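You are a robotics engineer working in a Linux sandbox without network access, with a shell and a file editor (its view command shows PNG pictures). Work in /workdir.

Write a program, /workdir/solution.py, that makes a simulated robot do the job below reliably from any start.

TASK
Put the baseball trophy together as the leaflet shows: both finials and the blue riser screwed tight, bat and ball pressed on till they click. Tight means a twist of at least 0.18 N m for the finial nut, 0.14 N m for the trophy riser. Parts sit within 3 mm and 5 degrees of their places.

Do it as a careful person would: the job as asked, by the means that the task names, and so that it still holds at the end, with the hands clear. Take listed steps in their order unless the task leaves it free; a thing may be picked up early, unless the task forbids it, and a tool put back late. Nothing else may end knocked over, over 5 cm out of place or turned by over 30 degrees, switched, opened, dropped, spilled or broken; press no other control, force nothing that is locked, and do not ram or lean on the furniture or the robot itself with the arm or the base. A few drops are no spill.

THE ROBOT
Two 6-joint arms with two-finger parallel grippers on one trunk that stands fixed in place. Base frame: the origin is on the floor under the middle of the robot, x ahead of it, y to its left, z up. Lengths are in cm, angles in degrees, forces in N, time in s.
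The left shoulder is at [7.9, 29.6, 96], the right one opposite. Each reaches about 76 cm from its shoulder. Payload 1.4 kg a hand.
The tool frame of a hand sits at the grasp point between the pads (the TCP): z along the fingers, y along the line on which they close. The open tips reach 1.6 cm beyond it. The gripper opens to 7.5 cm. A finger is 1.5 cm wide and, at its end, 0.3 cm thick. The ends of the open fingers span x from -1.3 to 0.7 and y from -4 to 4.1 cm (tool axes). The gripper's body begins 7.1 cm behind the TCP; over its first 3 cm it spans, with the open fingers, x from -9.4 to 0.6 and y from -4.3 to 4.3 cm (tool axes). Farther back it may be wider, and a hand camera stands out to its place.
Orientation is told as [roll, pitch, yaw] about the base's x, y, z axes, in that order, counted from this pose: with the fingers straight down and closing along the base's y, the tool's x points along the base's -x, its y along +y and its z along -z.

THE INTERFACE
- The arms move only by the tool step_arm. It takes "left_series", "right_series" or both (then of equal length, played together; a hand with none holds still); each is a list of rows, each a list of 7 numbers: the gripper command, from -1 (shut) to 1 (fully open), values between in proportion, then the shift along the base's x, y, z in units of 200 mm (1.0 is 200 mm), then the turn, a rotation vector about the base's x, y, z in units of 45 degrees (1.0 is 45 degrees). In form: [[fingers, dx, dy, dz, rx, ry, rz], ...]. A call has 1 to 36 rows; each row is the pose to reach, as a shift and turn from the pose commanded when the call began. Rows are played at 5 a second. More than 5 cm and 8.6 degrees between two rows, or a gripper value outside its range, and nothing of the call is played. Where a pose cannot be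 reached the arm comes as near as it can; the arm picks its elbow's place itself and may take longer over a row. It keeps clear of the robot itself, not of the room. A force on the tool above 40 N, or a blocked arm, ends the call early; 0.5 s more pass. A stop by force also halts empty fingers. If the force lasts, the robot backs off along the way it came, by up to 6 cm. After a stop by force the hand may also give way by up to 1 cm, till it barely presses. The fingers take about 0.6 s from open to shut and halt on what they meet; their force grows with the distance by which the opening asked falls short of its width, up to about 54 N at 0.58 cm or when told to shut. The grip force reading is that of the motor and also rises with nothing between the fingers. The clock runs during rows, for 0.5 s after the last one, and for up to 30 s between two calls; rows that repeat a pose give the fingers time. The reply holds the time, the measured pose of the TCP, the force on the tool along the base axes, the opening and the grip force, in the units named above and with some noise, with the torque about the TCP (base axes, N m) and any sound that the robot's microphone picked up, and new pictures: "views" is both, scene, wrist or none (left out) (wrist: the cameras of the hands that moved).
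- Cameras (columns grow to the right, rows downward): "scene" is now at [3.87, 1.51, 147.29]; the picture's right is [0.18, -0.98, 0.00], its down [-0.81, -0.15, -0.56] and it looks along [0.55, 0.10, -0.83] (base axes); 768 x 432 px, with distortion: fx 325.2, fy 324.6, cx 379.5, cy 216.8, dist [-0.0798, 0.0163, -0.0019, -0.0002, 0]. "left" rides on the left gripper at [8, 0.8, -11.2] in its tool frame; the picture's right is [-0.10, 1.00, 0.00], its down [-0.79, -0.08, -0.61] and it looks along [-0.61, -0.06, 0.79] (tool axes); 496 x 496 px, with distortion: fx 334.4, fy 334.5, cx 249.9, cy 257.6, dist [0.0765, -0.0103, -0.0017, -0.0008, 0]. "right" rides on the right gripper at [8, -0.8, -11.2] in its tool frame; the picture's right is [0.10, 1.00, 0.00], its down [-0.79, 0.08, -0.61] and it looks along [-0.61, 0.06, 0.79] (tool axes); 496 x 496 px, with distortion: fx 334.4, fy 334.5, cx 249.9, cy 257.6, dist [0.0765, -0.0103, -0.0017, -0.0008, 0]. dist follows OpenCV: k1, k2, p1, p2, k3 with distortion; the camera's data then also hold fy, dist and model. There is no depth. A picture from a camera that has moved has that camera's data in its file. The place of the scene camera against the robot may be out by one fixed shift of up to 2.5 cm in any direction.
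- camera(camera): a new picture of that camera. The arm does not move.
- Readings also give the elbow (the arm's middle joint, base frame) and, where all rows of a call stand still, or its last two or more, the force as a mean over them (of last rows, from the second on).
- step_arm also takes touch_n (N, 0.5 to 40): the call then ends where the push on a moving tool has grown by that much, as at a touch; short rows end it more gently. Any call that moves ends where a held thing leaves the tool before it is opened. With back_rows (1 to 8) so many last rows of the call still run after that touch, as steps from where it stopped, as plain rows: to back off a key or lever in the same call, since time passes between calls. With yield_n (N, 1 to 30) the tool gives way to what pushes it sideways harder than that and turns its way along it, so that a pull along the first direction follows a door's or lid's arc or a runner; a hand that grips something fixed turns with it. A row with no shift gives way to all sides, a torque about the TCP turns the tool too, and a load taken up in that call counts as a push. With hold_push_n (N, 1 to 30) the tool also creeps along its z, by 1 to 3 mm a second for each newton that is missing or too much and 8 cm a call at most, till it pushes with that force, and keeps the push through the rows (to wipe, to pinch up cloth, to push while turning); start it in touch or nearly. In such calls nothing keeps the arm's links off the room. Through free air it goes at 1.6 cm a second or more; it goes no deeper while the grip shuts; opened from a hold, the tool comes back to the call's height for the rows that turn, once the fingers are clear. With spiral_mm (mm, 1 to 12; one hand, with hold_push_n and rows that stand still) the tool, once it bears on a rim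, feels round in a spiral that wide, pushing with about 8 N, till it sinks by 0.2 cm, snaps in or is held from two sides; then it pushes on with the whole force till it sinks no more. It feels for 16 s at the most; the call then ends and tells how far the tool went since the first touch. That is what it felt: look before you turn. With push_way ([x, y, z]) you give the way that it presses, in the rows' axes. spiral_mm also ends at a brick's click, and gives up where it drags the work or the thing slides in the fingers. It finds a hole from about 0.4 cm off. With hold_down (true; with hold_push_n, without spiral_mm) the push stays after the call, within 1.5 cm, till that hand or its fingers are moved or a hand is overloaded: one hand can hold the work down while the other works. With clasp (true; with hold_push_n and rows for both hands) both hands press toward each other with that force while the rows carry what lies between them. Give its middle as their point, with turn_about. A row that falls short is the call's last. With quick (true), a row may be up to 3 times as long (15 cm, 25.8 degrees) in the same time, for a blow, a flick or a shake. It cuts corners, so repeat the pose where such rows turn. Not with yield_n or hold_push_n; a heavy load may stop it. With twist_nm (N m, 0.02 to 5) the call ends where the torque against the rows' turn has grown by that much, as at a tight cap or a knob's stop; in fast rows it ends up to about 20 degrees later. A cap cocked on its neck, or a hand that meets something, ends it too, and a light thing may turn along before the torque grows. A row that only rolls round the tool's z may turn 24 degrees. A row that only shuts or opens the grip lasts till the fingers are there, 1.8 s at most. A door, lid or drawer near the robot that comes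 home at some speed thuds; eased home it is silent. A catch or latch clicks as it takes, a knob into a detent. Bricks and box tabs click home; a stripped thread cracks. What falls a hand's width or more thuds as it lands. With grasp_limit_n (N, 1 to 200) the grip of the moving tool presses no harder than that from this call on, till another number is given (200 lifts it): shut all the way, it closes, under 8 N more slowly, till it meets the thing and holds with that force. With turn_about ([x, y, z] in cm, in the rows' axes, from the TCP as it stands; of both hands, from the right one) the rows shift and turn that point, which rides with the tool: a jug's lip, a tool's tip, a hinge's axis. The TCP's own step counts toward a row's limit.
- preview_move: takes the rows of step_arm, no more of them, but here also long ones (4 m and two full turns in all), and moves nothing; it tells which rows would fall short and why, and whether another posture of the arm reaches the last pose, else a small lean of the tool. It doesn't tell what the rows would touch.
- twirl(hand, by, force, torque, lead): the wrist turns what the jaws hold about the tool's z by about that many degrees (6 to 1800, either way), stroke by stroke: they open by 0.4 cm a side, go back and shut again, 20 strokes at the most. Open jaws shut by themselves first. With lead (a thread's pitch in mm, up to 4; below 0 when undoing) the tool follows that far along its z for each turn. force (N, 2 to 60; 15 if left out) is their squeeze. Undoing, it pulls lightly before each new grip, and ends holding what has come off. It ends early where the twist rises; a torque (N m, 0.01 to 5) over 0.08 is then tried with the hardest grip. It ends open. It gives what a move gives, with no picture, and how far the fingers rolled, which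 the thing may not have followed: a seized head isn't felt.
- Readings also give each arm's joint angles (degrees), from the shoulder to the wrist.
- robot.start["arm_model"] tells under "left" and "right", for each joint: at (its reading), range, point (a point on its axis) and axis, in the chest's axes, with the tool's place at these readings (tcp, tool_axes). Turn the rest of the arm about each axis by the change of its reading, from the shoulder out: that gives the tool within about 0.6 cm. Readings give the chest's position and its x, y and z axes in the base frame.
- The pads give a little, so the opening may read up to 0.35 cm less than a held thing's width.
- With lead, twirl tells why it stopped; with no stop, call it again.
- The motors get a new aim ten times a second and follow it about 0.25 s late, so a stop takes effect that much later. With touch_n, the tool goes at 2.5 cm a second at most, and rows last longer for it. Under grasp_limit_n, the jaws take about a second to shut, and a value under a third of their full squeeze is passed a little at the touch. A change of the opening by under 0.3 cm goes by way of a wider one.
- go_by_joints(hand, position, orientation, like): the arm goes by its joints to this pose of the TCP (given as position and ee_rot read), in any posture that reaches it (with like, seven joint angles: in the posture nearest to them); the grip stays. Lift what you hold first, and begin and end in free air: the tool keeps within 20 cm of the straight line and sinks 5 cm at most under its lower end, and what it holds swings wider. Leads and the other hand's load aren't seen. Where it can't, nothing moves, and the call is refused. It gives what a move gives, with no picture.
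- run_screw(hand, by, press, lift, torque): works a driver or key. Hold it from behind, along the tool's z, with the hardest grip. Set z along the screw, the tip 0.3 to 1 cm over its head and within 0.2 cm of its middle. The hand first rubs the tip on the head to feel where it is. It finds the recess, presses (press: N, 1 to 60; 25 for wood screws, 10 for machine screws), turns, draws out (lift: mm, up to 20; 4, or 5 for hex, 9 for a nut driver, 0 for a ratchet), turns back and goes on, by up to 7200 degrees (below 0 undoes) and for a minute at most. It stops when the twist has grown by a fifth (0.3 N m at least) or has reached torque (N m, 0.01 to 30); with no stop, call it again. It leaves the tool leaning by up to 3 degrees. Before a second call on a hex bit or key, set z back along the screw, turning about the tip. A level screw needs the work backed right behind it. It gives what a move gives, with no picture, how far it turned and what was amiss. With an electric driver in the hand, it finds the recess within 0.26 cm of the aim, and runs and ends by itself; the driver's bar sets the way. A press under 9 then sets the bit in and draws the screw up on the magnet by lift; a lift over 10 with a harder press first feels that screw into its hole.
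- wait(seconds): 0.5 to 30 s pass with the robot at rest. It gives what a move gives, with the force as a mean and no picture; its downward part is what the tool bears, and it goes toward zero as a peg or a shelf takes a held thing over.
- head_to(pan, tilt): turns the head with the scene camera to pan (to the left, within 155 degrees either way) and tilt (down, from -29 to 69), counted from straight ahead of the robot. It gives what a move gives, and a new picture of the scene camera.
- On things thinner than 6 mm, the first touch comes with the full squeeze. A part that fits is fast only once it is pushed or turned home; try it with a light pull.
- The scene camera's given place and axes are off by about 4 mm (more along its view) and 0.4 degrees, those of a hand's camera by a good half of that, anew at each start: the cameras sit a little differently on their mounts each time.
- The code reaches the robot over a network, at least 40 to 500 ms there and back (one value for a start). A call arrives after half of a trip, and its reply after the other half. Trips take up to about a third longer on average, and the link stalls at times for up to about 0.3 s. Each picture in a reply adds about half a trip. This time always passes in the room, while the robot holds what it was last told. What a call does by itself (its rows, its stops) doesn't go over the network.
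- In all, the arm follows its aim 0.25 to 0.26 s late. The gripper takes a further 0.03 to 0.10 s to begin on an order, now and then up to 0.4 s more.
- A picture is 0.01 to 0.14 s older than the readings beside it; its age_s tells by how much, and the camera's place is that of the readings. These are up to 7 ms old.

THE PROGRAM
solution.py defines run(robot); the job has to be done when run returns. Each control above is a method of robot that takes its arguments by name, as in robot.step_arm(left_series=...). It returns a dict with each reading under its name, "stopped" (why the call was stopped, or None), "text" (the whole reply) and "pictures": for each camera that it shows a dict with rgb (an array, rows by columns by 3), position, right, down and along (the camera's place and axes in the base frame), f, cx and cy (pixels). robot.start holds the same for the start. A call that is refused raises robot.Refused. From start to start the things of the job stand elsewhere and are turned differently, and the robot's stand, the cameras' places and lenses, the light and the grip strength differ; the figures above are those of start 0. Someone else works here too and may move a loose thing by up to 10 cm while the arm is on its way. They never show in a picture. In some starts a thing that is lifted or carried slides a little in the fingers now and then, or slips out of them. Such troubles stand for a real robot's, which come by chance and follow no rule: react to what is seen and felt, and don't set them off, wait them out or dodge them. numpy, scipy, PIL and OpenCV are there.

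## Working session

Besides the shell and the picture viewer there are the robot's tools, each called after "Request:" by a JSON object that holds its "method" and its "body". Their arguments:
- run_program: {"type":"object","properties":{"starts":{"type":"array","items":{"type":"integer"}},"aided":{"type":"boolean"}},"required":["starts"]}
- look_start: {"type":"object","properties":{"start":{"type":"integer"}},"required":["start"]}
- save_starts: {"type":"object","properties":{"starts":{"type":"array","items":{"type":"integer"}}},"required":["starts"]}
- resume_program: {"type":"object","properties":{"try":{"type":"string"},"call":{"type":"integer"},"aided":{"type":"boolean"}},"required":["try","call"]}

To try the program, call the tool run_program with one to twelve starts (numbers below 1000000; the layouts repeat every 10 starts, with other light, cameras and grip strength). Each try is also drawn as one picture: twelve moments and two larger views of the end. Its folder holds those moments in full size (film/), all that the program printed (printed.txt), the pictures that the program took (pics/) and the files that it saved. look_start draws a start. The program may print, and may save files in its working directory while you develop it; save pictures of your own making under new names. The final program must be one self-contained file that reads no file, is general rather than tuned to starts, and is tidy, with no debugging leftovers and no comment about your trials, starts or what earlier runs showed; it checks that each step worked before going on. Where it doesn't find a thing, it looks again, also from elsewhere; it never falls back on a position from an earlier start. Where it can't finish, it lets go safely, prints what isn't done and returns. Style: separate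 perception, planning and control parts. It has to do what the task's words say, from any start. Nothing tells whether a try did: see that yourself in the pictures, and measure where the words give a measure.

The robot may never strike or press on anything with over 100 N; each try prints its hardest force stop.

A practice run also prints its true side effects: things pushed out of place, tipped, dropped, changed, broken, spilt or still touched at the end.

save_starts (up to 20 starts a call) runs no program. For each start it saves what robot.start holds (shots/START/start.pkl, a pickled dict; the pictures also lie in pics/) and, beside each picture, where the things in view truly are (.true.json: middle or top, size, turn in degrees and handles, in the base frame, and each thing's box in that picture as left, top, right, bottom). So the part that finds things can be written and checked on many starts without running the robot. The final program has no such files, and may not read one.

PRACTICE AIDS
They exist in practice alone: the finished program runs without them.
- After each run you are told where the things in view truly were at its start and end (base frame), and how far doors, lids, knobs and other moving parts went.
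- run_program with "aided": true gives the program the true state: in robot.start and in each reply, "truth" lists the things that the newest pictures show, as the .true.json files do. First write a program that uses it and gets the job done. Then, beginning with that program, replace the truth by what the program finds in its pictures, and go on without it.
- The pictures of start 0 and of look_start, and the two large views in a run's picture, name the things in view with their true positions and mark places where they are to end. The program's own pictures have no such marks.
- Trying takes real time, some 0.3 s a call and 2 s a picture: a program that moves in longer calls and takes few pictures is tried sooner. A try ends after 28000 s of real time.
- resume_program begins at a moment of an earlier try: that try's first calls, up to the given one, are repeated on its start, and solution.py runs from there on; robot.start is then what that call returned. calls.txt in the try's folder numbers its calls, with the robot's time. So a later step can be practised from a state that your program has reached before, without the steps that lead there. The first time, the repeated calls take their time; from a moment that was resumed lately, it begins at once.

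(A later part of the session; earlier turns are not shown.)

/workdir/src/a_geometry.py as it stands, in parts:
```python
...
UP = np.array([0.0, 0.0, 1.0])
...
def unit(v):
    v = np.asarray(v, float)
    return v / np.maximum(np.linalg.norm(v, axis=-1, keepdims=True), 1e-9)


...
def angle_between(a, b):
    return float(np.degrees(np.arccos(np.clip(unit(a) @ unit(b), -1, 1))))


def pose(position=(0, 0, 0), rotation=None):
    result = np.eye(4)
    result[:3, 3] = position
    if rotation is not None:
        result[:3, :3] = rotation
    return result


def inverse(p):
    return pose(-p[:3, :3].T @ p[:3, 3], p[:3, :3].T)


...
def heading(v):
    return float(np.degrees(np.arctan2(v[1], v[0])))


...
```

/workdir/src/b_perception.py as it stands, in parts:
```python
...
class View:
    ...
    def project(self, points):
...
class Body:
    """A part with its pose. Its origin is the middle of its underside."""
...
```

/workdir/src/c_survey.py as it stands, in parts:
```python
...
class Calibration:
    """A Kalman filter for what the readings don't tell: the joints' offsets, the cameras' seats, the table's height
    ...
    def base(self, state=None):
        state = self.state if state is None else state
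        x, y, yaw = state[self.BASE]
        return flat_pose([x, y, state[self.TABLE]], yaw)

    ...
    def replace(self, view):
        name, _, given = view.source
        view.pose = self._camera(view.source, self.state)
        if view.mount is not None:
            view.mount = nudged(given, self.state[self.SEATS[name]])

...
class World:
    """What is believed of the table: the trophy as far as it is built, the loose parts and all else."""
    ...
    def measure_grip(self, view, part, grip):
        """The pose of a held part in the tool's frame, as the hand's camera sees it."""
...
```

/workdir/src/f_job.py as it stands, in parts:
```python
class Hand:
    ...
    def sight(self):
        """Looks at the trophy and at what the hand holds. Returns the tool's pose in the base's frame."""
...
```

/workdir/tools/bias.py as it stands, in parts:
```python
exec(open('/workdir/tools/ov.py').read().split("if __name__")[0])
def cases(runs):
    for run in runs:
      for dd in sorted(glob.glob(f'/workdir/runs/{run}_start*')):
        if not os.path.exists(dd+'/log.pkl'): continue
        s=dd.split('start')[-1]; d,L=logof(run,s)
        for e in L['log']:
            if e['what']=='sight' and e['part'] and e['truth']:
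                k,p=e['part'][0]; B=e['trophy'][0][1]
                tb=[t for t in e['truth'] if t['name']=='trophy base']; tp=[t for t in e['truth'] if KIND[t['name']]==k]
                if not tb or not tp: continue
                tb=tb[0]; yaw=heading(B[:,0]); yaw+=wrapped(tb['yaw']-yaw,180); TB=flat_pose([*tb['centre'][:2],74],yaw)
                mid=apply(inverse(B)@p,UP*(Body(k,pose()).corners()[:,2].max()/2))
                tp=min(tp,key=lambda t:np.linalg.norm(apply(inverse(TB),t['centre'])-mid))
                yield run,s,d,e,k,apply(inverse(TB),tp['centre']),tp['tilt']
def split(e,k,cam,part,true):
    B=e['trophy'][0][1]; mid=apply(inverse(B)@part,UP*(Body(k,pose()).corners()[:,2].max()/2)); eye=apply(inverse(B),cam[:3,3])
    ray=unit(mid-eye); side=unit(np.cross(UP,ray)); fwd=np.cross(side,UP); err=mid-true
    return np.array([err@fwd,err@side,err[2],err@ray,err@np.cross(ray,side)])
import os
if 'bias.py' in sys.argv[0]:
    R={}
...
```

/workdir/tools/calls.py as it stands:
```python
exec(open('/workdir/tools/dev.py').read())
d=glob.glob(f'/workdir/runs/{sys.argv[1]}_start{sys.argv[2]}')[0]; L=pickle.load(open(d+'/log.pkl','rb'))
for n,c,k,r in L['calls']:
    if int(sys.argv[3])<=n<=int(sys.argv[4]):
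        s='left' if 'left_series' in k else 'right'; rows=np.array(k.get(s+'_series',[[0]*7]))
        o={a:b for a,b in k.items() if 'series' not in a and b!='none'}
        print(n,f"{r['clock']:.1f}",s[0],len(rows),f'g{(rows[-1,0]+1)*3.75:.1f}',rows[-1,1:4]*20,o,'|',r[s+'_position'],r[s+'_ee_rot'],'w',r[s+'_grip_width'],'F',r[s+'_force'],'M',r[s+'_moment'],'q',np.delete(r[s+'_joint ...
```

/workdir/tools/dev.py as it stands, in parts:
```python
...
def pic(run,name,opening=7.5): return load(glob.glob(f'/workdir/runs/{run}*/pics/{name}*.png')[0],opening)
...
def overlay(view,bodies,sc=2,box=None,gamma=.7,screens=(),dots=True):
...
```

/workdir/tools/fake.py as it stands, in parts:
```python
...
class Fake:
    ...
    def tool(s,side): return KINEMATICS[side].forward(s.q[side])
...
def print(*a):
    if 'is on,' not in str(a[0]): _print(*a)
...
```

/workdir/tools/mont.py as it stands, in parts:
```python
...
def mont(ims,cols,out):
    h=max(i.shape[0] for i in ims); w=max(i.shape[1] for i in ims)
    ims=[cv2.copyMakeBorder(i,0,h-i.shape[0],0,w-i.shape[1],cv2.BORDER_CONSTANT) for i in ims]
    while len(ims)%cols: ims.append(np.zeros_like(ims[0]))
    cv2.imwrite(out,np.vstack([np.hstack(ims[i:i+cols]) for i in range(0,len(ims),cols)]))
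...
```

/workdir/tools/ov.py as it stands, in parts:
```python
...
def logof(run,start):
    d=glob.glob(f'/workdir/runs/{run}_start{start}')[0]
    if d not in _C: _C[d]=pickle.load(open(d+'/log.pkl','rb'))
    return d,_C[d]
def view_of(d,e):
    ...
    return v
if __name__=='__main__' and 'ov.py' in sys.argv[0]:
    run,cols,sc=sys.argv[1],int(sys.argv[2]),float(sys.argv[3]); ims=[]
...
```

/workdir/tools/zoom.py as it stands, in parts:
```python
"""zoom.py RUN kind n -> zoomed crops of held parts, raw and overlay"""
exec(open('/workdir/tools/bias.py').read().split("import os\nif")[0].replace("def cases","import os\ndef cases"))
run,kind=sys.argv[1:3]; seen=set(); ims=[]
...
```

View /workdir/view/a.png

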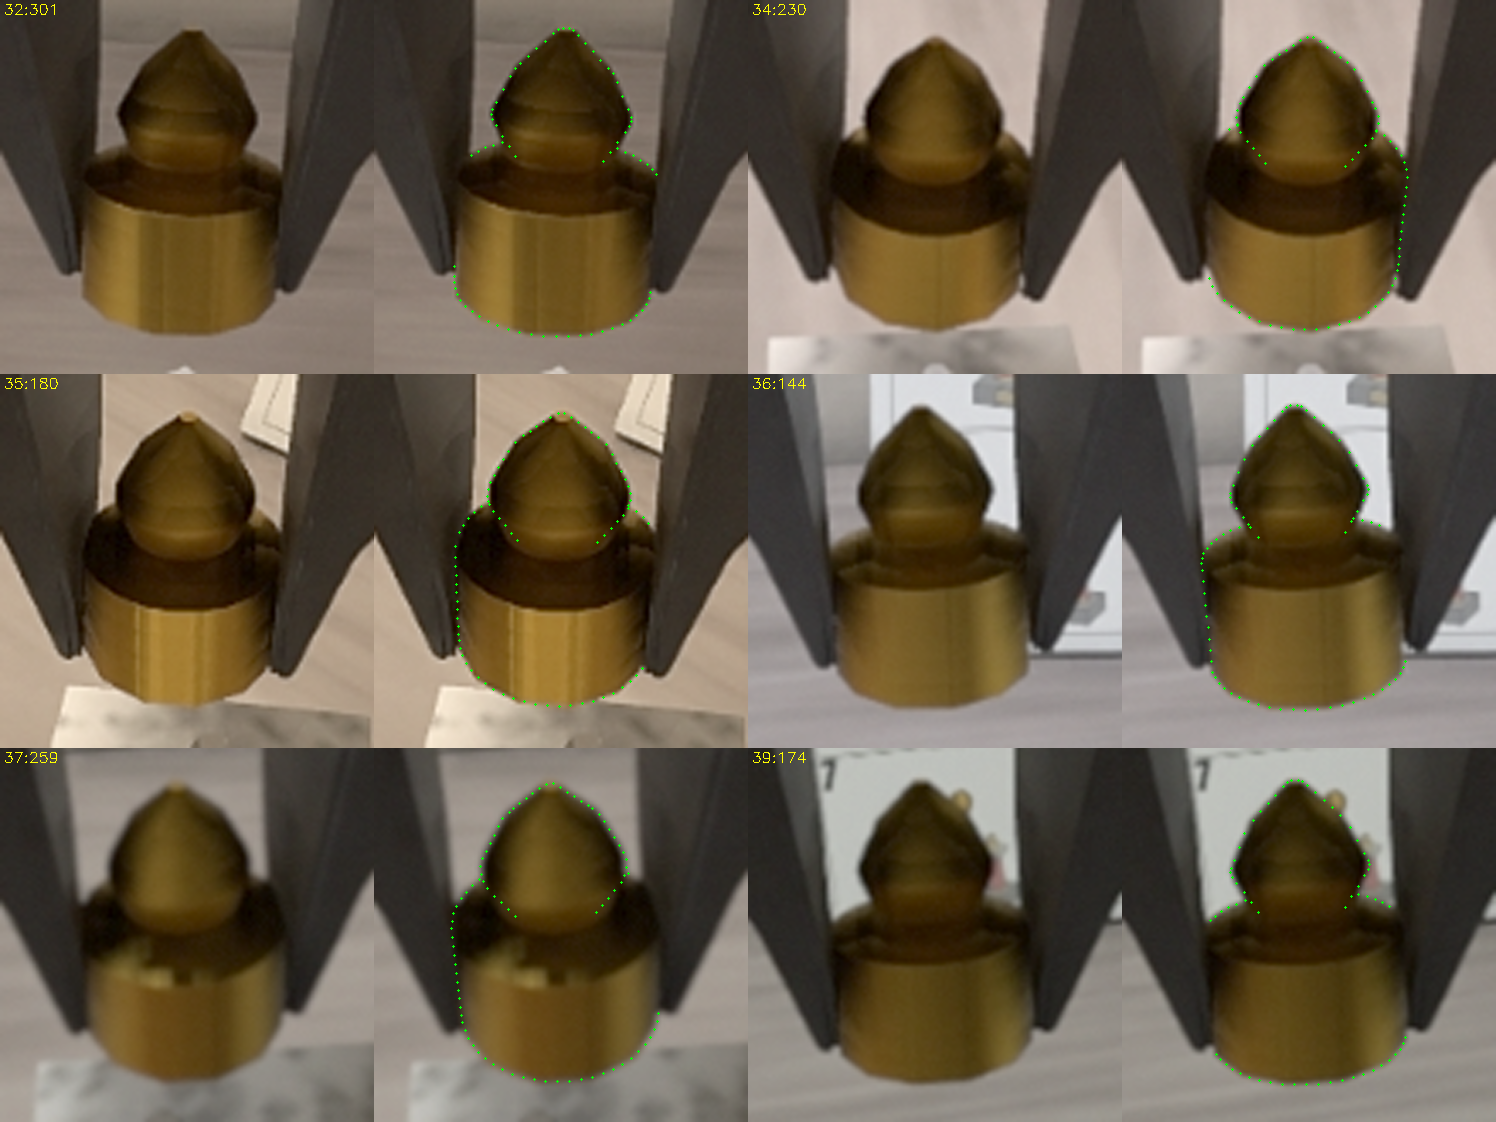

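```bash
cd /workdir && for s in 31 32 34 35 36 37 39; do echo "== $s"; grep -E "MOUNT|miss|feel|pressed" runs/023_start$s/trace.txt | awk '/MOUNT/{print; next} /feel/{print prev; print; getline; print; next} /pressed/{print prev; print; next} {prev=$0}' | sed 's/the [a-z]* tool went since the first touch//' | cut -c1-110; done
```

```text
== 31
  18   60.0 MOUNT bat
  25   74.2   miss [ 0.07 -0.01  1.33] 0.3 true [0.  0.  1.4] tilt 1
  28   80.2   pressed True
  40  112.8 MOUNT column
  47  127.2   miss [-0.02 -0.03 11.46] 0.3 true [-0.   0.  11.4] tilt 0
  48  140.3    feel 
  49  141.3   miss [-0.01  0.02  3.25] 0.2 true [0.07 0.07 3.2 ] tilt 1
== 32
 134  371.3 MOUNT bat
 153  409.7   miss [-0.28 -0.21  0.67] 2.0 true [ 0.04 -0.28  0.8 ] tilt 3
 153  409.7   pressed False
 161  426.1   miss [-0.   -0.14  1.5 ] 1.7 true [ 0.32 -0.24  1.8 ] tilt 3
 162  445.1    feel : [0.04, -0.1, -0.04]
 170  458.9   miss [-0.35 -0.02  0.34] 14.7 true [0.96 0.29 0.2 ] tilt 17
 161  426.1   miss [-0.   -0.14  1.5 ] 1.7 true [ 0.32 -0.24  1.8 ] tilt 3
 170  458.9   pressed False
 180  480.5   miss [ 0.12 -0.03  1.45] 0.1 true [-0.12 -0.16  1.6 ] tilt 1
 181  490.7    feel : [0.21, 0.08, -0.82] stopped in row 3 (right hand): it sank and bears again, or is held f
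 184  495.7   pressed True
 196  527.0 MOUNT column
 203  542.3   miss [-0.05 -0.1  11.32] 0.2 true [-0.06 -0.09 11.3 ] tilt 1
 204  555.5    feel 
 205  556.6   miss [-0.01 -0.08  3.27] 0.3 true [ 0.   -0.01  3.2 ] tilt 1
 235  634.9 MOUNT column
 242  650.0   miss [-0.03  0.01 11.18] 0.2 true [-0.    0.01 11.1 ] tilt 1
 243  663.2    feel 
 244  664.3   miss [-0.04  0.    3.09] 0.4 true [-0.    0.01  3.  ] tilt 1
 277  749.2 MOUNT slab
 284  766.1   miss [-0.04  0.    3.24] 0.3 true [ 0.02 -0.14  3.2 ] tilt 1
 285  786.2    feel : [-0.08, 0.13, 0.03]
 286  787.3   miss [-0.1   0.    0.01] 0.9 true [-0.14 -0.02  0.1 ] tilt 0
 298  819.8 MOUNT finial
 305  836.3   miss [0.08 0.01 1.95] 0.4 true [ 0.   -0.01  1.87] tilt 4
 306  855.2    feel : [0.0, 0.03, -0.09]
 307  856.3   miss [0.06 0.05 0.66] 3.1 true [ 0.   -0.01  0.57] tilt 0
 390 1086.9 MOUNT finial
== 34
  87  232.5 MOUNT bat
  94  247.4   miss [-0.07 -0.07  1.46] 0.8 true [-0.28 -0.01  1.5 ] tilt 2
  98  254.5   pressed True
 112  290.1 MOUNT column
 119  303.5   miss [ 0.   -0.04 11.52] 0.5 true [-0.36  0.12 11.6 ] tilt 1
 120  316.2    feel 
 121  317.1   miss [-0.02  0.05  3.59] 1.0 true [-0.07  0.13  3.6 ] tilt 0
 151  393.7 MOUNT column
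 158  406.2   miss [-0.07  0.07 11.23] 0.4 true [-0.22  0.14 11.1 ] tilt 1
 159  416.3    feel : [0.2, 0.1, -7.58]
 160  417.1   miss [0.05 0.01 3.23] 0.4 true [0.07 0.01 3.1 ] tilt 1
 206  530.7 MOUNT slab
 213  544.6   miss [0.03 0.03 3.35] 0.3 true [-0.    0.14  3.3 ] tilt 0
 214  564.3    feel : [-0.07, 0.1, 0.02]
 215  565.1   miss [ 0.   -0.07  0.06] 1.3 true [-0.    0.14  0.1 ] tilt 2
 227  596.1 MOUNT finial
 246  639.5 MOUNT finial
 264  681.4 MOUNT finial
 284  725.5 MOUNT finial
== 35
  51  154.3 MOUNT bat
  60  174.1   miss [0.02 0.1  1.33] 0.2 true [-0.08  0.05  1.4 ] tilt 0
  63  179.9   pressed True
  75  212.4 MOUNT column
  82  226.2   miss [-0.01  0.01 11.3 ] 1.1 true [-0.09 -0.01 11.3 ] tilt 0
  83  239.3    feel 
  84  240.3   miss [0.03 0.06 3.33] 1.2 true [0.05 0.02 3.2 ] tilt 0
  98  277.6 MOUNT column
 105  293.4   miss [-0.09  0.03 11.25] 0.7 true [ 0.03 -0.07 11.2 ] tilt 0
 106  306.6    feel 
 107  307.6   miss [ 0.04 -0.01  3.33] 0.3 true [ 0.12 -0.12  3.2 ] tilt 1
 144  408.3 MOUNT slab
 151  423.3   miss [ 0.13 -0.03  3.41] 0.3 true [ 0.17 -0.11  3.1 ] tilt 0
 152  441.5    feel : [-0.34, 0.13, -0.05]
 153  442.5   miss [0.12 0.14 3.09] 0.7 true [0.11 0.17 2.7 ] tilt 1
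 161  456.9   miss [ 0.02 -0.02  3.22] 0.6 true [0.  0.  2.8] tilt 1
 162  476.6    feel : [-0.03, -0.15, 0.0]
 163  477.6   miss [-0.08 -0.12  0.29] 0.9 true [-0.11 -0.17  0.1 ] tilt 1
 177  511.4 MOUNT finial
 186  530.1   miss [-0.1   0.11  1.95] 0.2 true [0.02 0.15 1.77] tilt 3
 187  548.5    feel : [-0.03, 0.06, -0.05]
 188  549.5   miss [-0.03  0.11  1.58] 4.2 true [0.08 0.24 1.37] tilt 2
 198  568.2   miss [-0.14 -0.06  1.83] 0.3 true [0.05 0.02 1.57] tilt 3
 199  586.7    feel : [-0.03, 0.06, -0.03]
 200  587.8   miss [-0.09 -0.11  0.82] 2.2 true [ 0.05 -0.09  0.67] tilt 0
== 36
  47  118.1 MOUNT bat
  54  130.9   miss [ 0.02 -0.02  1.38] 0.2 true [0.09 0.11 1.4 ] tilt 1
  57  135.8   pressed True
  69  164.4 MOUNT column
  78  179.8   miss [-0.03 -0.05 11.36] 0.1 true [ 0.02  0.01 11.3 ] tilt 0
  79  192.6    feel 
  80  193.4   miss [0.02 0.07 3.25] 0.2 true [ 0.03 -0.09  3.2 ] tilt 1
  94  222.0 MOUNT column
 101  234.4   miss [ 0.04 -0.09 11.28] 0.3 true [ 0.08  0.   11.2 ] tilt 0
 102  247.2    feel 
 103  247.9   miss [0.01 0.05 3.3 ] 0.1 true [-0.02 -0.01  3.2 ] tilt 1
 118  280.7 MOUNT slab
 127  295.6   miss [0.1  0.   3.26] 0.4 true [0.09 0.11 3.2 ] tilt 0
 128  315.2    feel : [-0.08, -0.05, 0.06]
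 129  316.0   miss [ 0.05 -0.02  0.08] 3.1 true [0.09 0.11 0.1 ] tilt 3
 141  344.2 MOUNT finial
 150  359.8   miss [0.06 0.05 1.93] 0.2 true [0.02 0.01 1.87] tilt 3
 151  378.3    feel : [0.02, -0.03, -0.12]
 152  379.0   miss [ 0.01 -0.    0.67] 3.2 true [0.02 0.01 0.57] tilt 0
 307  689.9 MOUNT finial
 314  701.8   miss [-0.01 -0.05  2.03] 0.3 true [-0.22 -0.02  1.87] tilt 2
 315  719.8    feel : [-0.02, 0.06, -0.02]
 316  720.5   miss [-0.01 -0.1   1.55] 4.5 true [-0.12 -0.02  1.37] tilt 3
 324  733.3   miss [0.08 0.11 1.89] 0.5 true [-0.13  0.08  1.67] tilt 3
 325  751.7    feel : [-0.02, 0.02, -0.12]
 326  752.5   miss [0.15 0.02 0.82] 1.8 true [-0.02 -0.01  0.57] tilt 0
== 37
  96  276.9 MOUNT bat
 103  293.2   miss [ 0.01 -0.02  1.56] 0.6 true [0.09 0.21 1.6 ] tilt 2
 107  301.8   pressed True
 152  429.6 MOUNT bat
 165  458.2   miss [-0.07  0.01  1.38] 0.3 true [-0.01  0.1   1.4 ] tilt 1
 168  464.5   pressed True
 181  499.5 MOUNT column
 188  515.8   miss [-0.02  0.12 11.24] 0.2 true [ 0.01  0.11 11.2 ] tilt 1
 189  532.3    feel : [0.23, 0.08, -7.41]
 190  533.4   miss [0.07 0.18 3.36] 0.8 true [ 0.12 -0.09  3.3 ] tilt 1
 205  573.2 MOUNT column
 214  594.6   miss [ 0.03  0.13 11.26] 0.1 true [ 0.07  0.2  11.3 ] tilt 1
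 215  608.3    feel 
 216  609.5   miss [-0.04  0.08  3.28] 0.2 true [-0.01 -0.01  3.2 ] tilt 1
 233  654.1 MOUNT slab
 242  674.0   miss [-0.06  0.01  3.43] 0.2 true [-0.01  0.1   3.4 ] tilt 0
 243  694.4    feel : [-0.09, -0.01, 0.05]
 244  695.6   miss [ 0.01 -0.01  0.14] 2.6 true [0.09 0.11 0.1 ] tilt 3
 256  732.2 MOUNT finial
 265  755.8   miss [-0.13 -0.01  1.87] 0.4 true [-0.18 -0.11  1.87] tilt 3
 266  775.3    feel : [-0.04, 0.07, 0.0]
 267  776.6   miss [0.06 0.06 0.89] 3.3 true [0.11 0.01 0.87] tilt 1
== 39
  75  196.7 MOUNT bat
  84  215.1   miss [-0.03 -0.01  1.46] 0.1 true [-0.   0.1  1.5] tilt 1
  87  220.6   pressed True
  99  250.1 MOUNT column
 106  262.9   miss [ 0.07 -0.06 11.37] 0.4 true [ 0.  -0.1 11.4] tilt 1
 107  275.8    feel 
 108  276.7   miss [0.03 0.09 3.32] 0.2 true [ 0.  -0.   3.3] tilt 1
 123  308.6 MOUNT column
 130  321.9   miss [-0.07 -0.07 11.16] 0.3 true [-0.1 -0.1 11.1] tilt 1
 131  334.9    feel 
 132  335.7   miss [0.05 0.07 3.05] 0.9 true [ 0. -0.  3.] tilt 2
 148  374.1 MOUNT slab
 157  390.9   miss [-0.01 -0.04  3.36] 0.3 true [0.  0.  3.3] tilt 0
 158  410.6    feel : [-0.07, -0.04, 0.01]
 159  411.5   miss [-0.01 -0.01  0.08] 2.4 true [-0.1  0.1  0.1] tilt 2
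 171  441.6 MOUNT finial
 178  456.0   miss [0.03 0.09 1.9 ] 0.4 true [-0.1   0.1   1.87] tilt 3
 179  474.7    feel : [0.01, -0.03, -0.08]
 180  475.6   miss [ 0.01 -0.    0.66] 2.8 true [0.   0.   0.57] tilt 0
 322  812.1 MOUNT finial
 331  828.4   miss [-0.09 -0.03  1.88] 0.1 true [-0.2  -0.    1.67] tilt 1
 332  846.5    feel : [0.02, -0.06, -0.03]
 333  847.4   miss [-0.19 -0.14  1.54] 4.5 true [-0.3  -0.    1.37] tilt 4
 341  861.0   miss [-0.05  0.02  1.93] 0.1 true [-0.2  -0.    1.77] tilt 2
 342  879.2    feel : [0.0, -0.05, -0.03]
 343  880.1   miss [-0.12 -0.07  1.54] 4.0 true [-0.3  -0.    1.37] tilt 3
 349  890.1   miss [-0.07 -0.01  1.95] 0.2 true [-0.2   0.    1.77] tilt 2
 350  908.1    feel : [0.02, -0.01, -0.05]
 351  909.0   miss [-0.11 -0.01  1.51] 4.0 true [-0.2   0.1   1.37] tilt 4
```

```bash
cd /workdir && cat > tools/z2.py <<'EOF'
"""z2.py RUN half scale cols start:pic[r] -> crops round the held part's foot"""
exec(open('/workdir/tools/ov.py').read().split("if __name__")[0])
run,h,sc,cols=sys.argv[1],int(sys.argv[2]),float(sys.argv[3]),int(sys.argv[4]); ims=[]
for a in sys.argv[5:]:
    s,n=a.rstrip('r').split(':'); d,L=logof(run,s); e=[e for e in L['log'] if e['pic']==int(n) and e['what']=='sight'][-1]
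    v=view_of(d,e); B=[Body(k,p) for k,p in e['trophy']+e['part']]; c=v.project(B[-1].position-UP*1.0)
    box=(max(0,int(c[0]-h)),max(0,int(c[1]-h)),2*h,2*h)
    im=overlay(v,[] if a.endswith('r') else B,sc,box); cv2.putText(im,a,(3,14),0,.5,(0,255,255),1); ims.append(im)
mont(ims,cols,'/workdir/view/a.png')
EOF
timeout 100 python3 tools/z2.py 023 80 3 3 39:331 39:349 36:314 35:186 36:150 39:178
```

```text
(no output)
```

View /workdir/view/a.png

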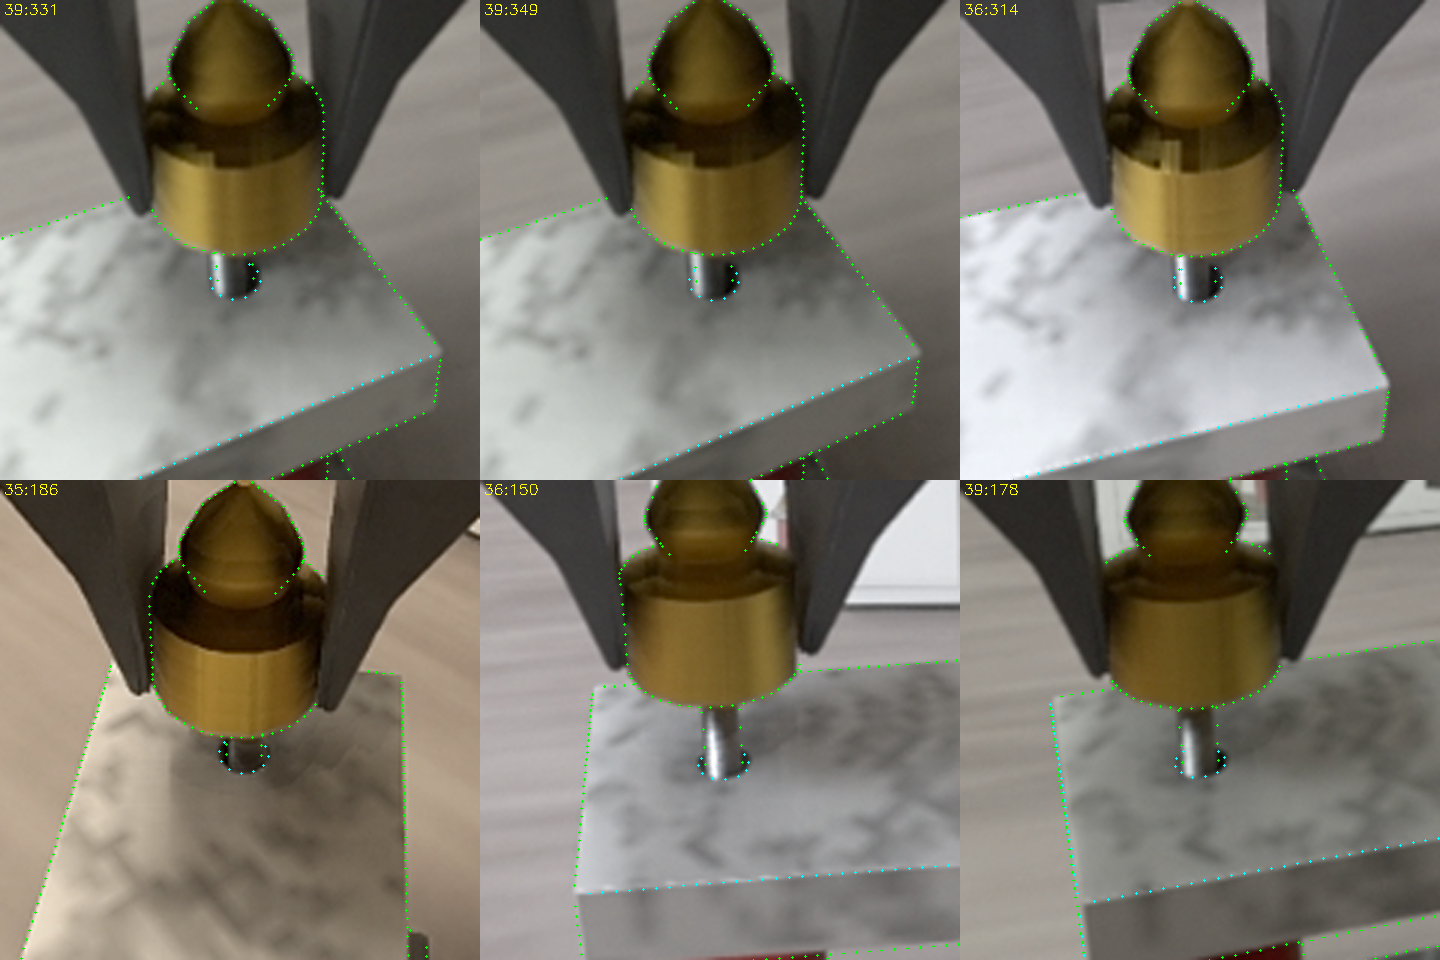

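```bash
cd /workdir && for a in "31 25 31" "35 60 66" "36 54 60" "34 94 101" "37 103 110"; do echo "== $a"; timeout 100 python3 tools/calls.py 023 $a | sed -e 's/ q \[[^]]*\]//' | cut -c1-190; done; grep -h "heard" runs/023_start3[14567]/trace.txt | cut -c1-140 | head -20
```

```text
== 31 25 31
25 74.2 r 1 g0.0 [0. 0. 0.] {'views': 'wrist'} | [38.33, -11.02, 85.68] [1.7, -22.1, 37.3] w 1.23 F [0.3, -0.9, 1.5] M [0.03, 0.07, 0.1] 
26 76.6 r 6 g0.0 [-0.11 -0.03 -1.15] {} | [38.23, -11.04, 84.66] [1.4, -22.2, 37.3] w 1.23 F [-0.9, -0.1, 2.9] M [0.03, 0.1, 0.06] 
27 78.5 r 5 g0.0 [-0.96 -0.55 -1.48] {} | [38.22, -10.93, 84.17] [1.4, -21.9, 37.3] w 1.23 F [-1.3, -1.4, 6.7] M [0.01, 0.07, 0.07] 
28 80.2 r 4 g0.0 [1.7  0.78 3.42] {} | [38.43, -11.11, 84.5] [1.4, -22.1, 37.1] w 1.23 F [1.4, 2.0, -6.9] M [0.0, -0.04, -0.08] 
29 81.7 r 2 g2.9 [0. 0. 0.] {} | [38.03, -11.3, 84.43] [1.5, -21.1, 37.1] w 2.82 F [0.8, -0.1, -2.6] M [0.01, -0.02, -0.03] 
30 83.3 r 4 g2.9 [-0.29 -0.31  3.53] {} | [37.82, -11.51, 87.9] [1.5, -20.9, 37.1] w 2.82 F [-0.7, 1.1, -2.4] M [-0.05, -0.09, -0.05] 
31 84.4 r 1 g2.9 [0. 0. 0.] {'views': 'wrist'} | [37.78, -11.54, 87.9] [1.5, -20.8, 37.0] w 2.82 F [-0.2, 0.5, -2.0] M [-0.02, -0.04, -0.05] 
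== 35 60 66
60 174.1 r 1 g0.0 [0. 0. 0.] {'views': 'wrist'} | [36.99, -12.36, 84.88] [4.4, -16.3, 28.7] w 1.22 F [1.0, -1.4, 1.2] M [0.02, 0.06, 0.06] 
61 176.4 r 6 g0.0 [ 0.24 -0.58 -1.15] {} | [37.11, -12.6, 83.66] [4.0, -16.4, 28.4] w 1.22 F [0.6, 0.6, 2.0] M [0.04, 0.07, -0.03] 
62 178.3 r 5 g0.0 [-2.75 -0.61 -0.82] {} | [36.93, -12.46, 83.48] [4.2, -16.6, 28.8] w 1.22 F [6.2, 1.8, 6.2] M [-0.07, 0.1, -0.04] 
63 179.9 r 4 g0.0 [3.2  1.41 2.74] {} | [37.11, -12.45, 83.75] [4.3, -16.7, 28.4] w 1.22 F [-2.1, -0.7, -2.0] M [-0.02, -0.06, 0.02] 
64 181.3 r 2 g2.9 [0. 0. 0.] {} | [37.06, -12.46, 83.82] [4.3, -16.6, 28.4] w 2.83 F [-0.1, -0.3, -1.8] M [-0.02, -0.08, 0.07] 
65 182.8 r 4 g2.9 [ 0.04 -0.01  3.7 ] {} | [36.97, -12.52, 87.23] [4.4, -16.7, 28.0] w 2.83 F [-0.5, 0.1, -2.9] M [-0.01, -0.08, 0.04] 
66 183.9 r 1 g2.9 [0. 0. 0.] {'views': 'wrist'} | [36.94, -12.54, 87.25] [4.4, -16.6, 28.0] w 2.83 F [-0.6, -0.4, -2.7] M [0.0, -0.07, 0.05] 
== 36 54 60
54 130.9 l 1 g0.0 [0. 0. 0.] {'views': 'wrist'} | [44.71, 23.72, 84.49] [0.4, -16.0, 3.0] w 1.21 F [0.9, 0.6, 2.0] M [-0.04, 0.07, -0.08] 
55 132.9 l 6 g0.0 [-0.06  0.09 -1.19] {} | [44.65, 23.7, 83.83] [0.4, -16.1, 2.8] w 1.21 F [0.2, 1.0, 3.3] M [-0.01, 0.03, 0.03] 
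56 134.5 l 5 g0.0 [-1.33  0.13 -1.73] {} | [44.74, 23.71, 83.09] [0.7, -15.8, 2.9] w 1.21 F [-3.9, 1.1, 8.8] M [-0.08, -0.02, -0.06] 
57 135.8 l 4 g0.0 [ 2.16 -0.2   3.95] {} | [44.85, 23.82, 83.24] [0.4, -16.0, 3.1] w 1.21 F [2.5, -1.0, -5.3] M [0.04, 0.03, 0.03] 
58 137.8 l 2 g2.9 [0. 0. 0.] {} | [44.84, 23.79, 83.19] [0.5, -16.0, 3.0] w 2.82 F [-0.2, 0.1, -0.9] M [0.01, 0.01, 0.01] 
59 139.2 l 4 g2.9 [0.12 0.1  3.51] {} | [44.61, 23.89, 86.65] [0.6, -15.5, 3.1] w 2.82 F [-0.3, -0.5, -2.4] M [0.0, -0.08, 0.05] 
60 140.0 l 1 g2.9 [0. 0. 0.] {'views': 'wrist'} | [44.53, 23.91, 86.66] [0.6, -15.3, 3.1] w 2.82 F [0.6, -0.4, -2.5] M [-0.01, -0.06, 0.04] 
== 34 94 101
94 247.4 r 1 g0.0 [0. 0. 0.] {'views': 'wrist'} | [37.51, -11.92, 85.05] [-2.7, -26.5, 36.1] w 1.21 F [0.3, -0.9, 2.2] M [-0.03, 0.06, 0.03] 
95 249.6 r 7 g0.0 [ 0.03  0.17 -1.28] {} | [37.49, -11.77, 84.33] [-3.2, -25.9, 35.9] w 1.21 F [-1.1, -3.1, 7.3] M [-0.04, 0.16, 0.09] 
96 251.2 r 5 g0.0 [-2.82 -1.9  -2.47] {} | [37.41, -11.81, 84.18] [-3.0, -25.7, 36.1] w 1.21 F [-2.6, -1.8, 17.1] M [-0.01, 0.08, -0.07] 
97 252.8 r 5 g0.0 [-2.19 -1.2  -1.42] {} | [37.46, -11.75, 83.29] [-2.7, -25.4, 35.9] w 1.2 F [0.0, 0.0, 17.3] M [-0.06, 0.04, 0.04] 
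98 254.5 r 5 g0.0 [5.6  3.33 5.54] {} | [37.78, -11.57, 83.63] [-3.4, -26.2, 36.3] w 1.2 F [1.5, -0.2, -6.0] M [0.1, -0.1, 0.03] 
99 255.7 r 2 g2.9 [0. 0. 0.] {} | [37.47, -11.76, 83.54] [-3.3, -25.3, 36.3] w 2.81 F [0.9, -1.3, -2.5] M [0.07, -0.02, -0.02] 
100 257.1 r 4 g2.9 [0.   0.05 3.52] {} | [37.39, -11.72, 86.84] [-3.6, -25.0, 36.7] w 2.81 F [0.6, -1.0, -2.3] M [0.08, -0.06, -0.03] 
101 257.9 r 1 g2.9 [0. 0. 0.] {'views': 'wrist'} | [37.35, -11.72, 86.85] [-3.6, -25.0, 36.7] w 2.81 F [1.5, 0.7, -2.5] M [0.09, -0.01, -0.05] 
== 37 103 110
103 293.2 l 1 g0.0 [0. 0. 0.] {'views': 'wrist'} | [45.06, 18.37, 84.58] [-2.8, -18.4, -3.2] w 1.17 F [0.8, 0.4, 2.5] M [-0.01, 0.07, -0.06] 
104 296.0 l 7 g0.0 [ 0.01  0.16 -1.39] {} | [44.98, 18.48, 83.74] [-2.8, -17.9, -3.6] w 1.17 F [-3.1, -0.2, 5.6] M [0.09, 0.09, 0.08] 
105 298.0 l 5 g0.0 [-1.45 -0.11 -1.85] {} | [44.91, 18.23, 83.59] [-2.7, -17.6, -4.3] w 1.17 F [-4.5, 1.9, 11.9] M [0.07, 0.04, 0.02] 
106 300.1 l 5 g0.0 [-2.85  1.15 -2.26] {} | [45.24, 18.43, 82.78] [-2.5, -17.9, -3.8] w 1.14 F [0.2, -0.6, 2.9] M [0.09, 0.08, -0.03] stopped in row 5 (left hand): the force on the too
107 301.8 l 4 g0.0 [ 0.62 -0.27  2.67] {} | [45.22, 18.38, 83.64] [-2.7, -18.2, -3.9] w 1.14 F [0.3, -0.4, -2.6] M [0.02, -0.08, 0.0] 
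108 303.3 l 2 g2.9 [0. 0. 0.] {} | [44.92, 18.46, 83.73] [-2.5, -17.6, -3.9] w 2.83 F [-0.6, -0.7, -2.8] M [0.03, -0.06, 0.02] 
109 305.1 l 4 g2.9 [-0.16  0.09  4.23] {} | [44.95, 18.52, 87.89] [-2.5, -17.7, -3.9] w 2.83 F [-0.3, -0.8, -3.1] M [-0.04, -0.08, -0.01] 
110 306.3 l 1 g2.9 [0. 0. 0.] {'views': 'wrist'} | [44.91, 18.54, 87.9] [-2.5, -17.6, -3.9] w 2.83 F [0.9, 1.2, -2.9] M [0.01, -0.06, -0.01] 
  27   78.5    !  heard: snap F [-1.3, -1.4, 6.7] M [0.01, 0.07, 0.07]
  97  252.8    !  heard: snap F [0.0, 0.0, 17.3] M [-0.06, 0.04, 0.04]
  99  255.7    !  heard: pop F [0.9, -1.3, -2.5] M [0.07, -0.02, -0.02]
  62  178.3    !  heard: snap F [6.2, 1.8, 6.2] M [-0.07, 0.1, -0.04]
  63  179.9    !  heard: pop F [-2.1, -0.7, -2.0] M [-0.02, -0.06, 0.02]
  56  134.5    !  heard: snap F [-3.9, 1.1, 8.8] M [-0.08, -0.02, -0.06]
 106  300.1    ! stopped in row 5 (left hand): the force on the tool passed its limit at 40 N (the readings are from after the stop); the co
 107  301.8    !  heard: pop F [0.3, -0.4, -2.6] M [0.02, -0.08, 0.0]
 167  462.7    !  heard: snap F [-0.4, 0.3, 11.8] M [-0.01, 0.18, 0.04]
```

```bash
cd /workdir && cp -r src old/src_023 && cat > tools/refit.py <<'EOF'
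"""refit.py RUNS kinds -> bias table of the present code on logged views"""
exec(open('/workdir/tools/bias.py').read().split("import os\nif")[0].replace("def cases","import os\ndef cases"))
_V={}
def world_of(e):
    c=Calibration(74.); c.state=e['state'].copy(); w=World(c); B=e['trophy'][0][1]
    c.state[c.BASE]=*B[:2,3],heading(B[:,0]); c.state[c.TABLE]=B[2,3]
    w.base=Body('base',B); w.mounted=[(Body(k,p),inverse(B)@p) for k,p in e['trophy'][1:]]; w.loose=[Body(k,p) for k,p in e['loose']]
    c.learn=lambda *a:None
    return w
def table(runs,kinds,most=4,quiet=False,skip=()):
    R={}
    for run,s,d,e,k,true,tilt in cases(runs):
        if k not in kinds or (k,s) in skip: continue
        key=(k,s,len(e['trophy']))
        if len(R.get(key,[]))>=most: continue
        if (d,e['pic']) not in _V: _V[d,e['pic']]=view_of(d,e)
        v=_V[d,e['pic']]; v.pose=e['pose'].copy(); w=world_of(e); part=Body(k,e['part'][0][1])
        try:
            g=w.measure_grip(v,part,inverse(v.tool())@part.pose); seen=w.sight(v,part,g)
        except Trouble as t: print(key,t); continue
        P=w.base.pose@seen@g
        ray=unit((P[:3,3]-v.pose[:3,3])*[1,1,0])
        R.setdefault(key,[]).append(np.r_[split(e,k,v.pose,P,true),tilt,angle_between(P[:3,2],UP),np.degrees(P[:3,2]@ray),abs(ray@w.base.pose[:3,0])])
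    if not quiet:
        print('fwd side z ray perp truetilt meastilt tiltfwd along')
        for key in sorted(R): a=np.array(R[key]); print(key,len(a),np.median(a,0),'sd',a.std(0)[:3])
    for k in kinds:
        a=np.vstack([R[key] for key in R if key[0]==k]); print(k,'mean',a.mean(0),'sd',a.std(0)[:5])
    return R
if 'refit.py' in sys.argv[0]: table(sys.argv[1].split(','),sys.argv[2].split(','),int(sys.argv[3]) if len(sys.argv)>3 else 4)
EOF
time timeout 400 python3 tools/refit.py 023 finial 6
```

```text
('finial', '34', 5) the trophy is not where it was
('finial', '34', 5) the trophy is not where it was
('finial', '34', 5) the trophy is not where it was
('finial', '34', 5) the trophy is not where it was
fwd side z ray perp truetilt meastilt tiltfwd along
('finial', '32', 5) 4 [ 0.06 -0.02  0.08  0.03  0.09  3.    0.66 -0.34  0.63] sd [0.04 0.04 0.01]
('finial', '32', 6) 1 [-0.23 -0.1   0.16 -0.28 -0.01  2.    1.38 -1.34  0.26] sd [0. 0. 0.]
('finial', '35', 5) 6 [-0.13 -0.04  0.19 -0.23  0.05  2.    0.65 -0.37  1.  ] sd [0.04 0.02 0.03]
('finial', '36', 5) 5 [-0.1  -0.03  0.06 -0.12  0.02  3.    0.67 -0.59  0.03] sd [0.04 0.03 0.04]
('finial', '36', 6) 6 [-0.03  0.13  0.18 -0.13  0.1   2.5   0.58 -0.14  0.23] sd [0.03 0.03 0.03]
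('finial', '37', 5) 5 [-0.06  0.07 -0.02 -0.04 -0.06  2.    1.17 -1.13  0.03] sd [0.04 0.05 0.03]
('finial', '39', 5) 4 [-0.02  0.12  0.03 -0.03  0.02  2.5   1.06 -0.85  0.17] sd [0.03 0.06 0.03]
('finial', '39', 6) 6 [-0.02  0.11  0.19 -0.14  0.14  2.    0.65 -0.36  0.38] sd [0.04 0.03 0.03]
finial mean [-0.06  0.05  0.11 -0.11  0.05  2.19  1.34 -0.93  0.36] sd [0.07 0.08 0.08 0.09 0.07]
real	0m23.120s
user	0m22.408s
sys	0m0.649s
```

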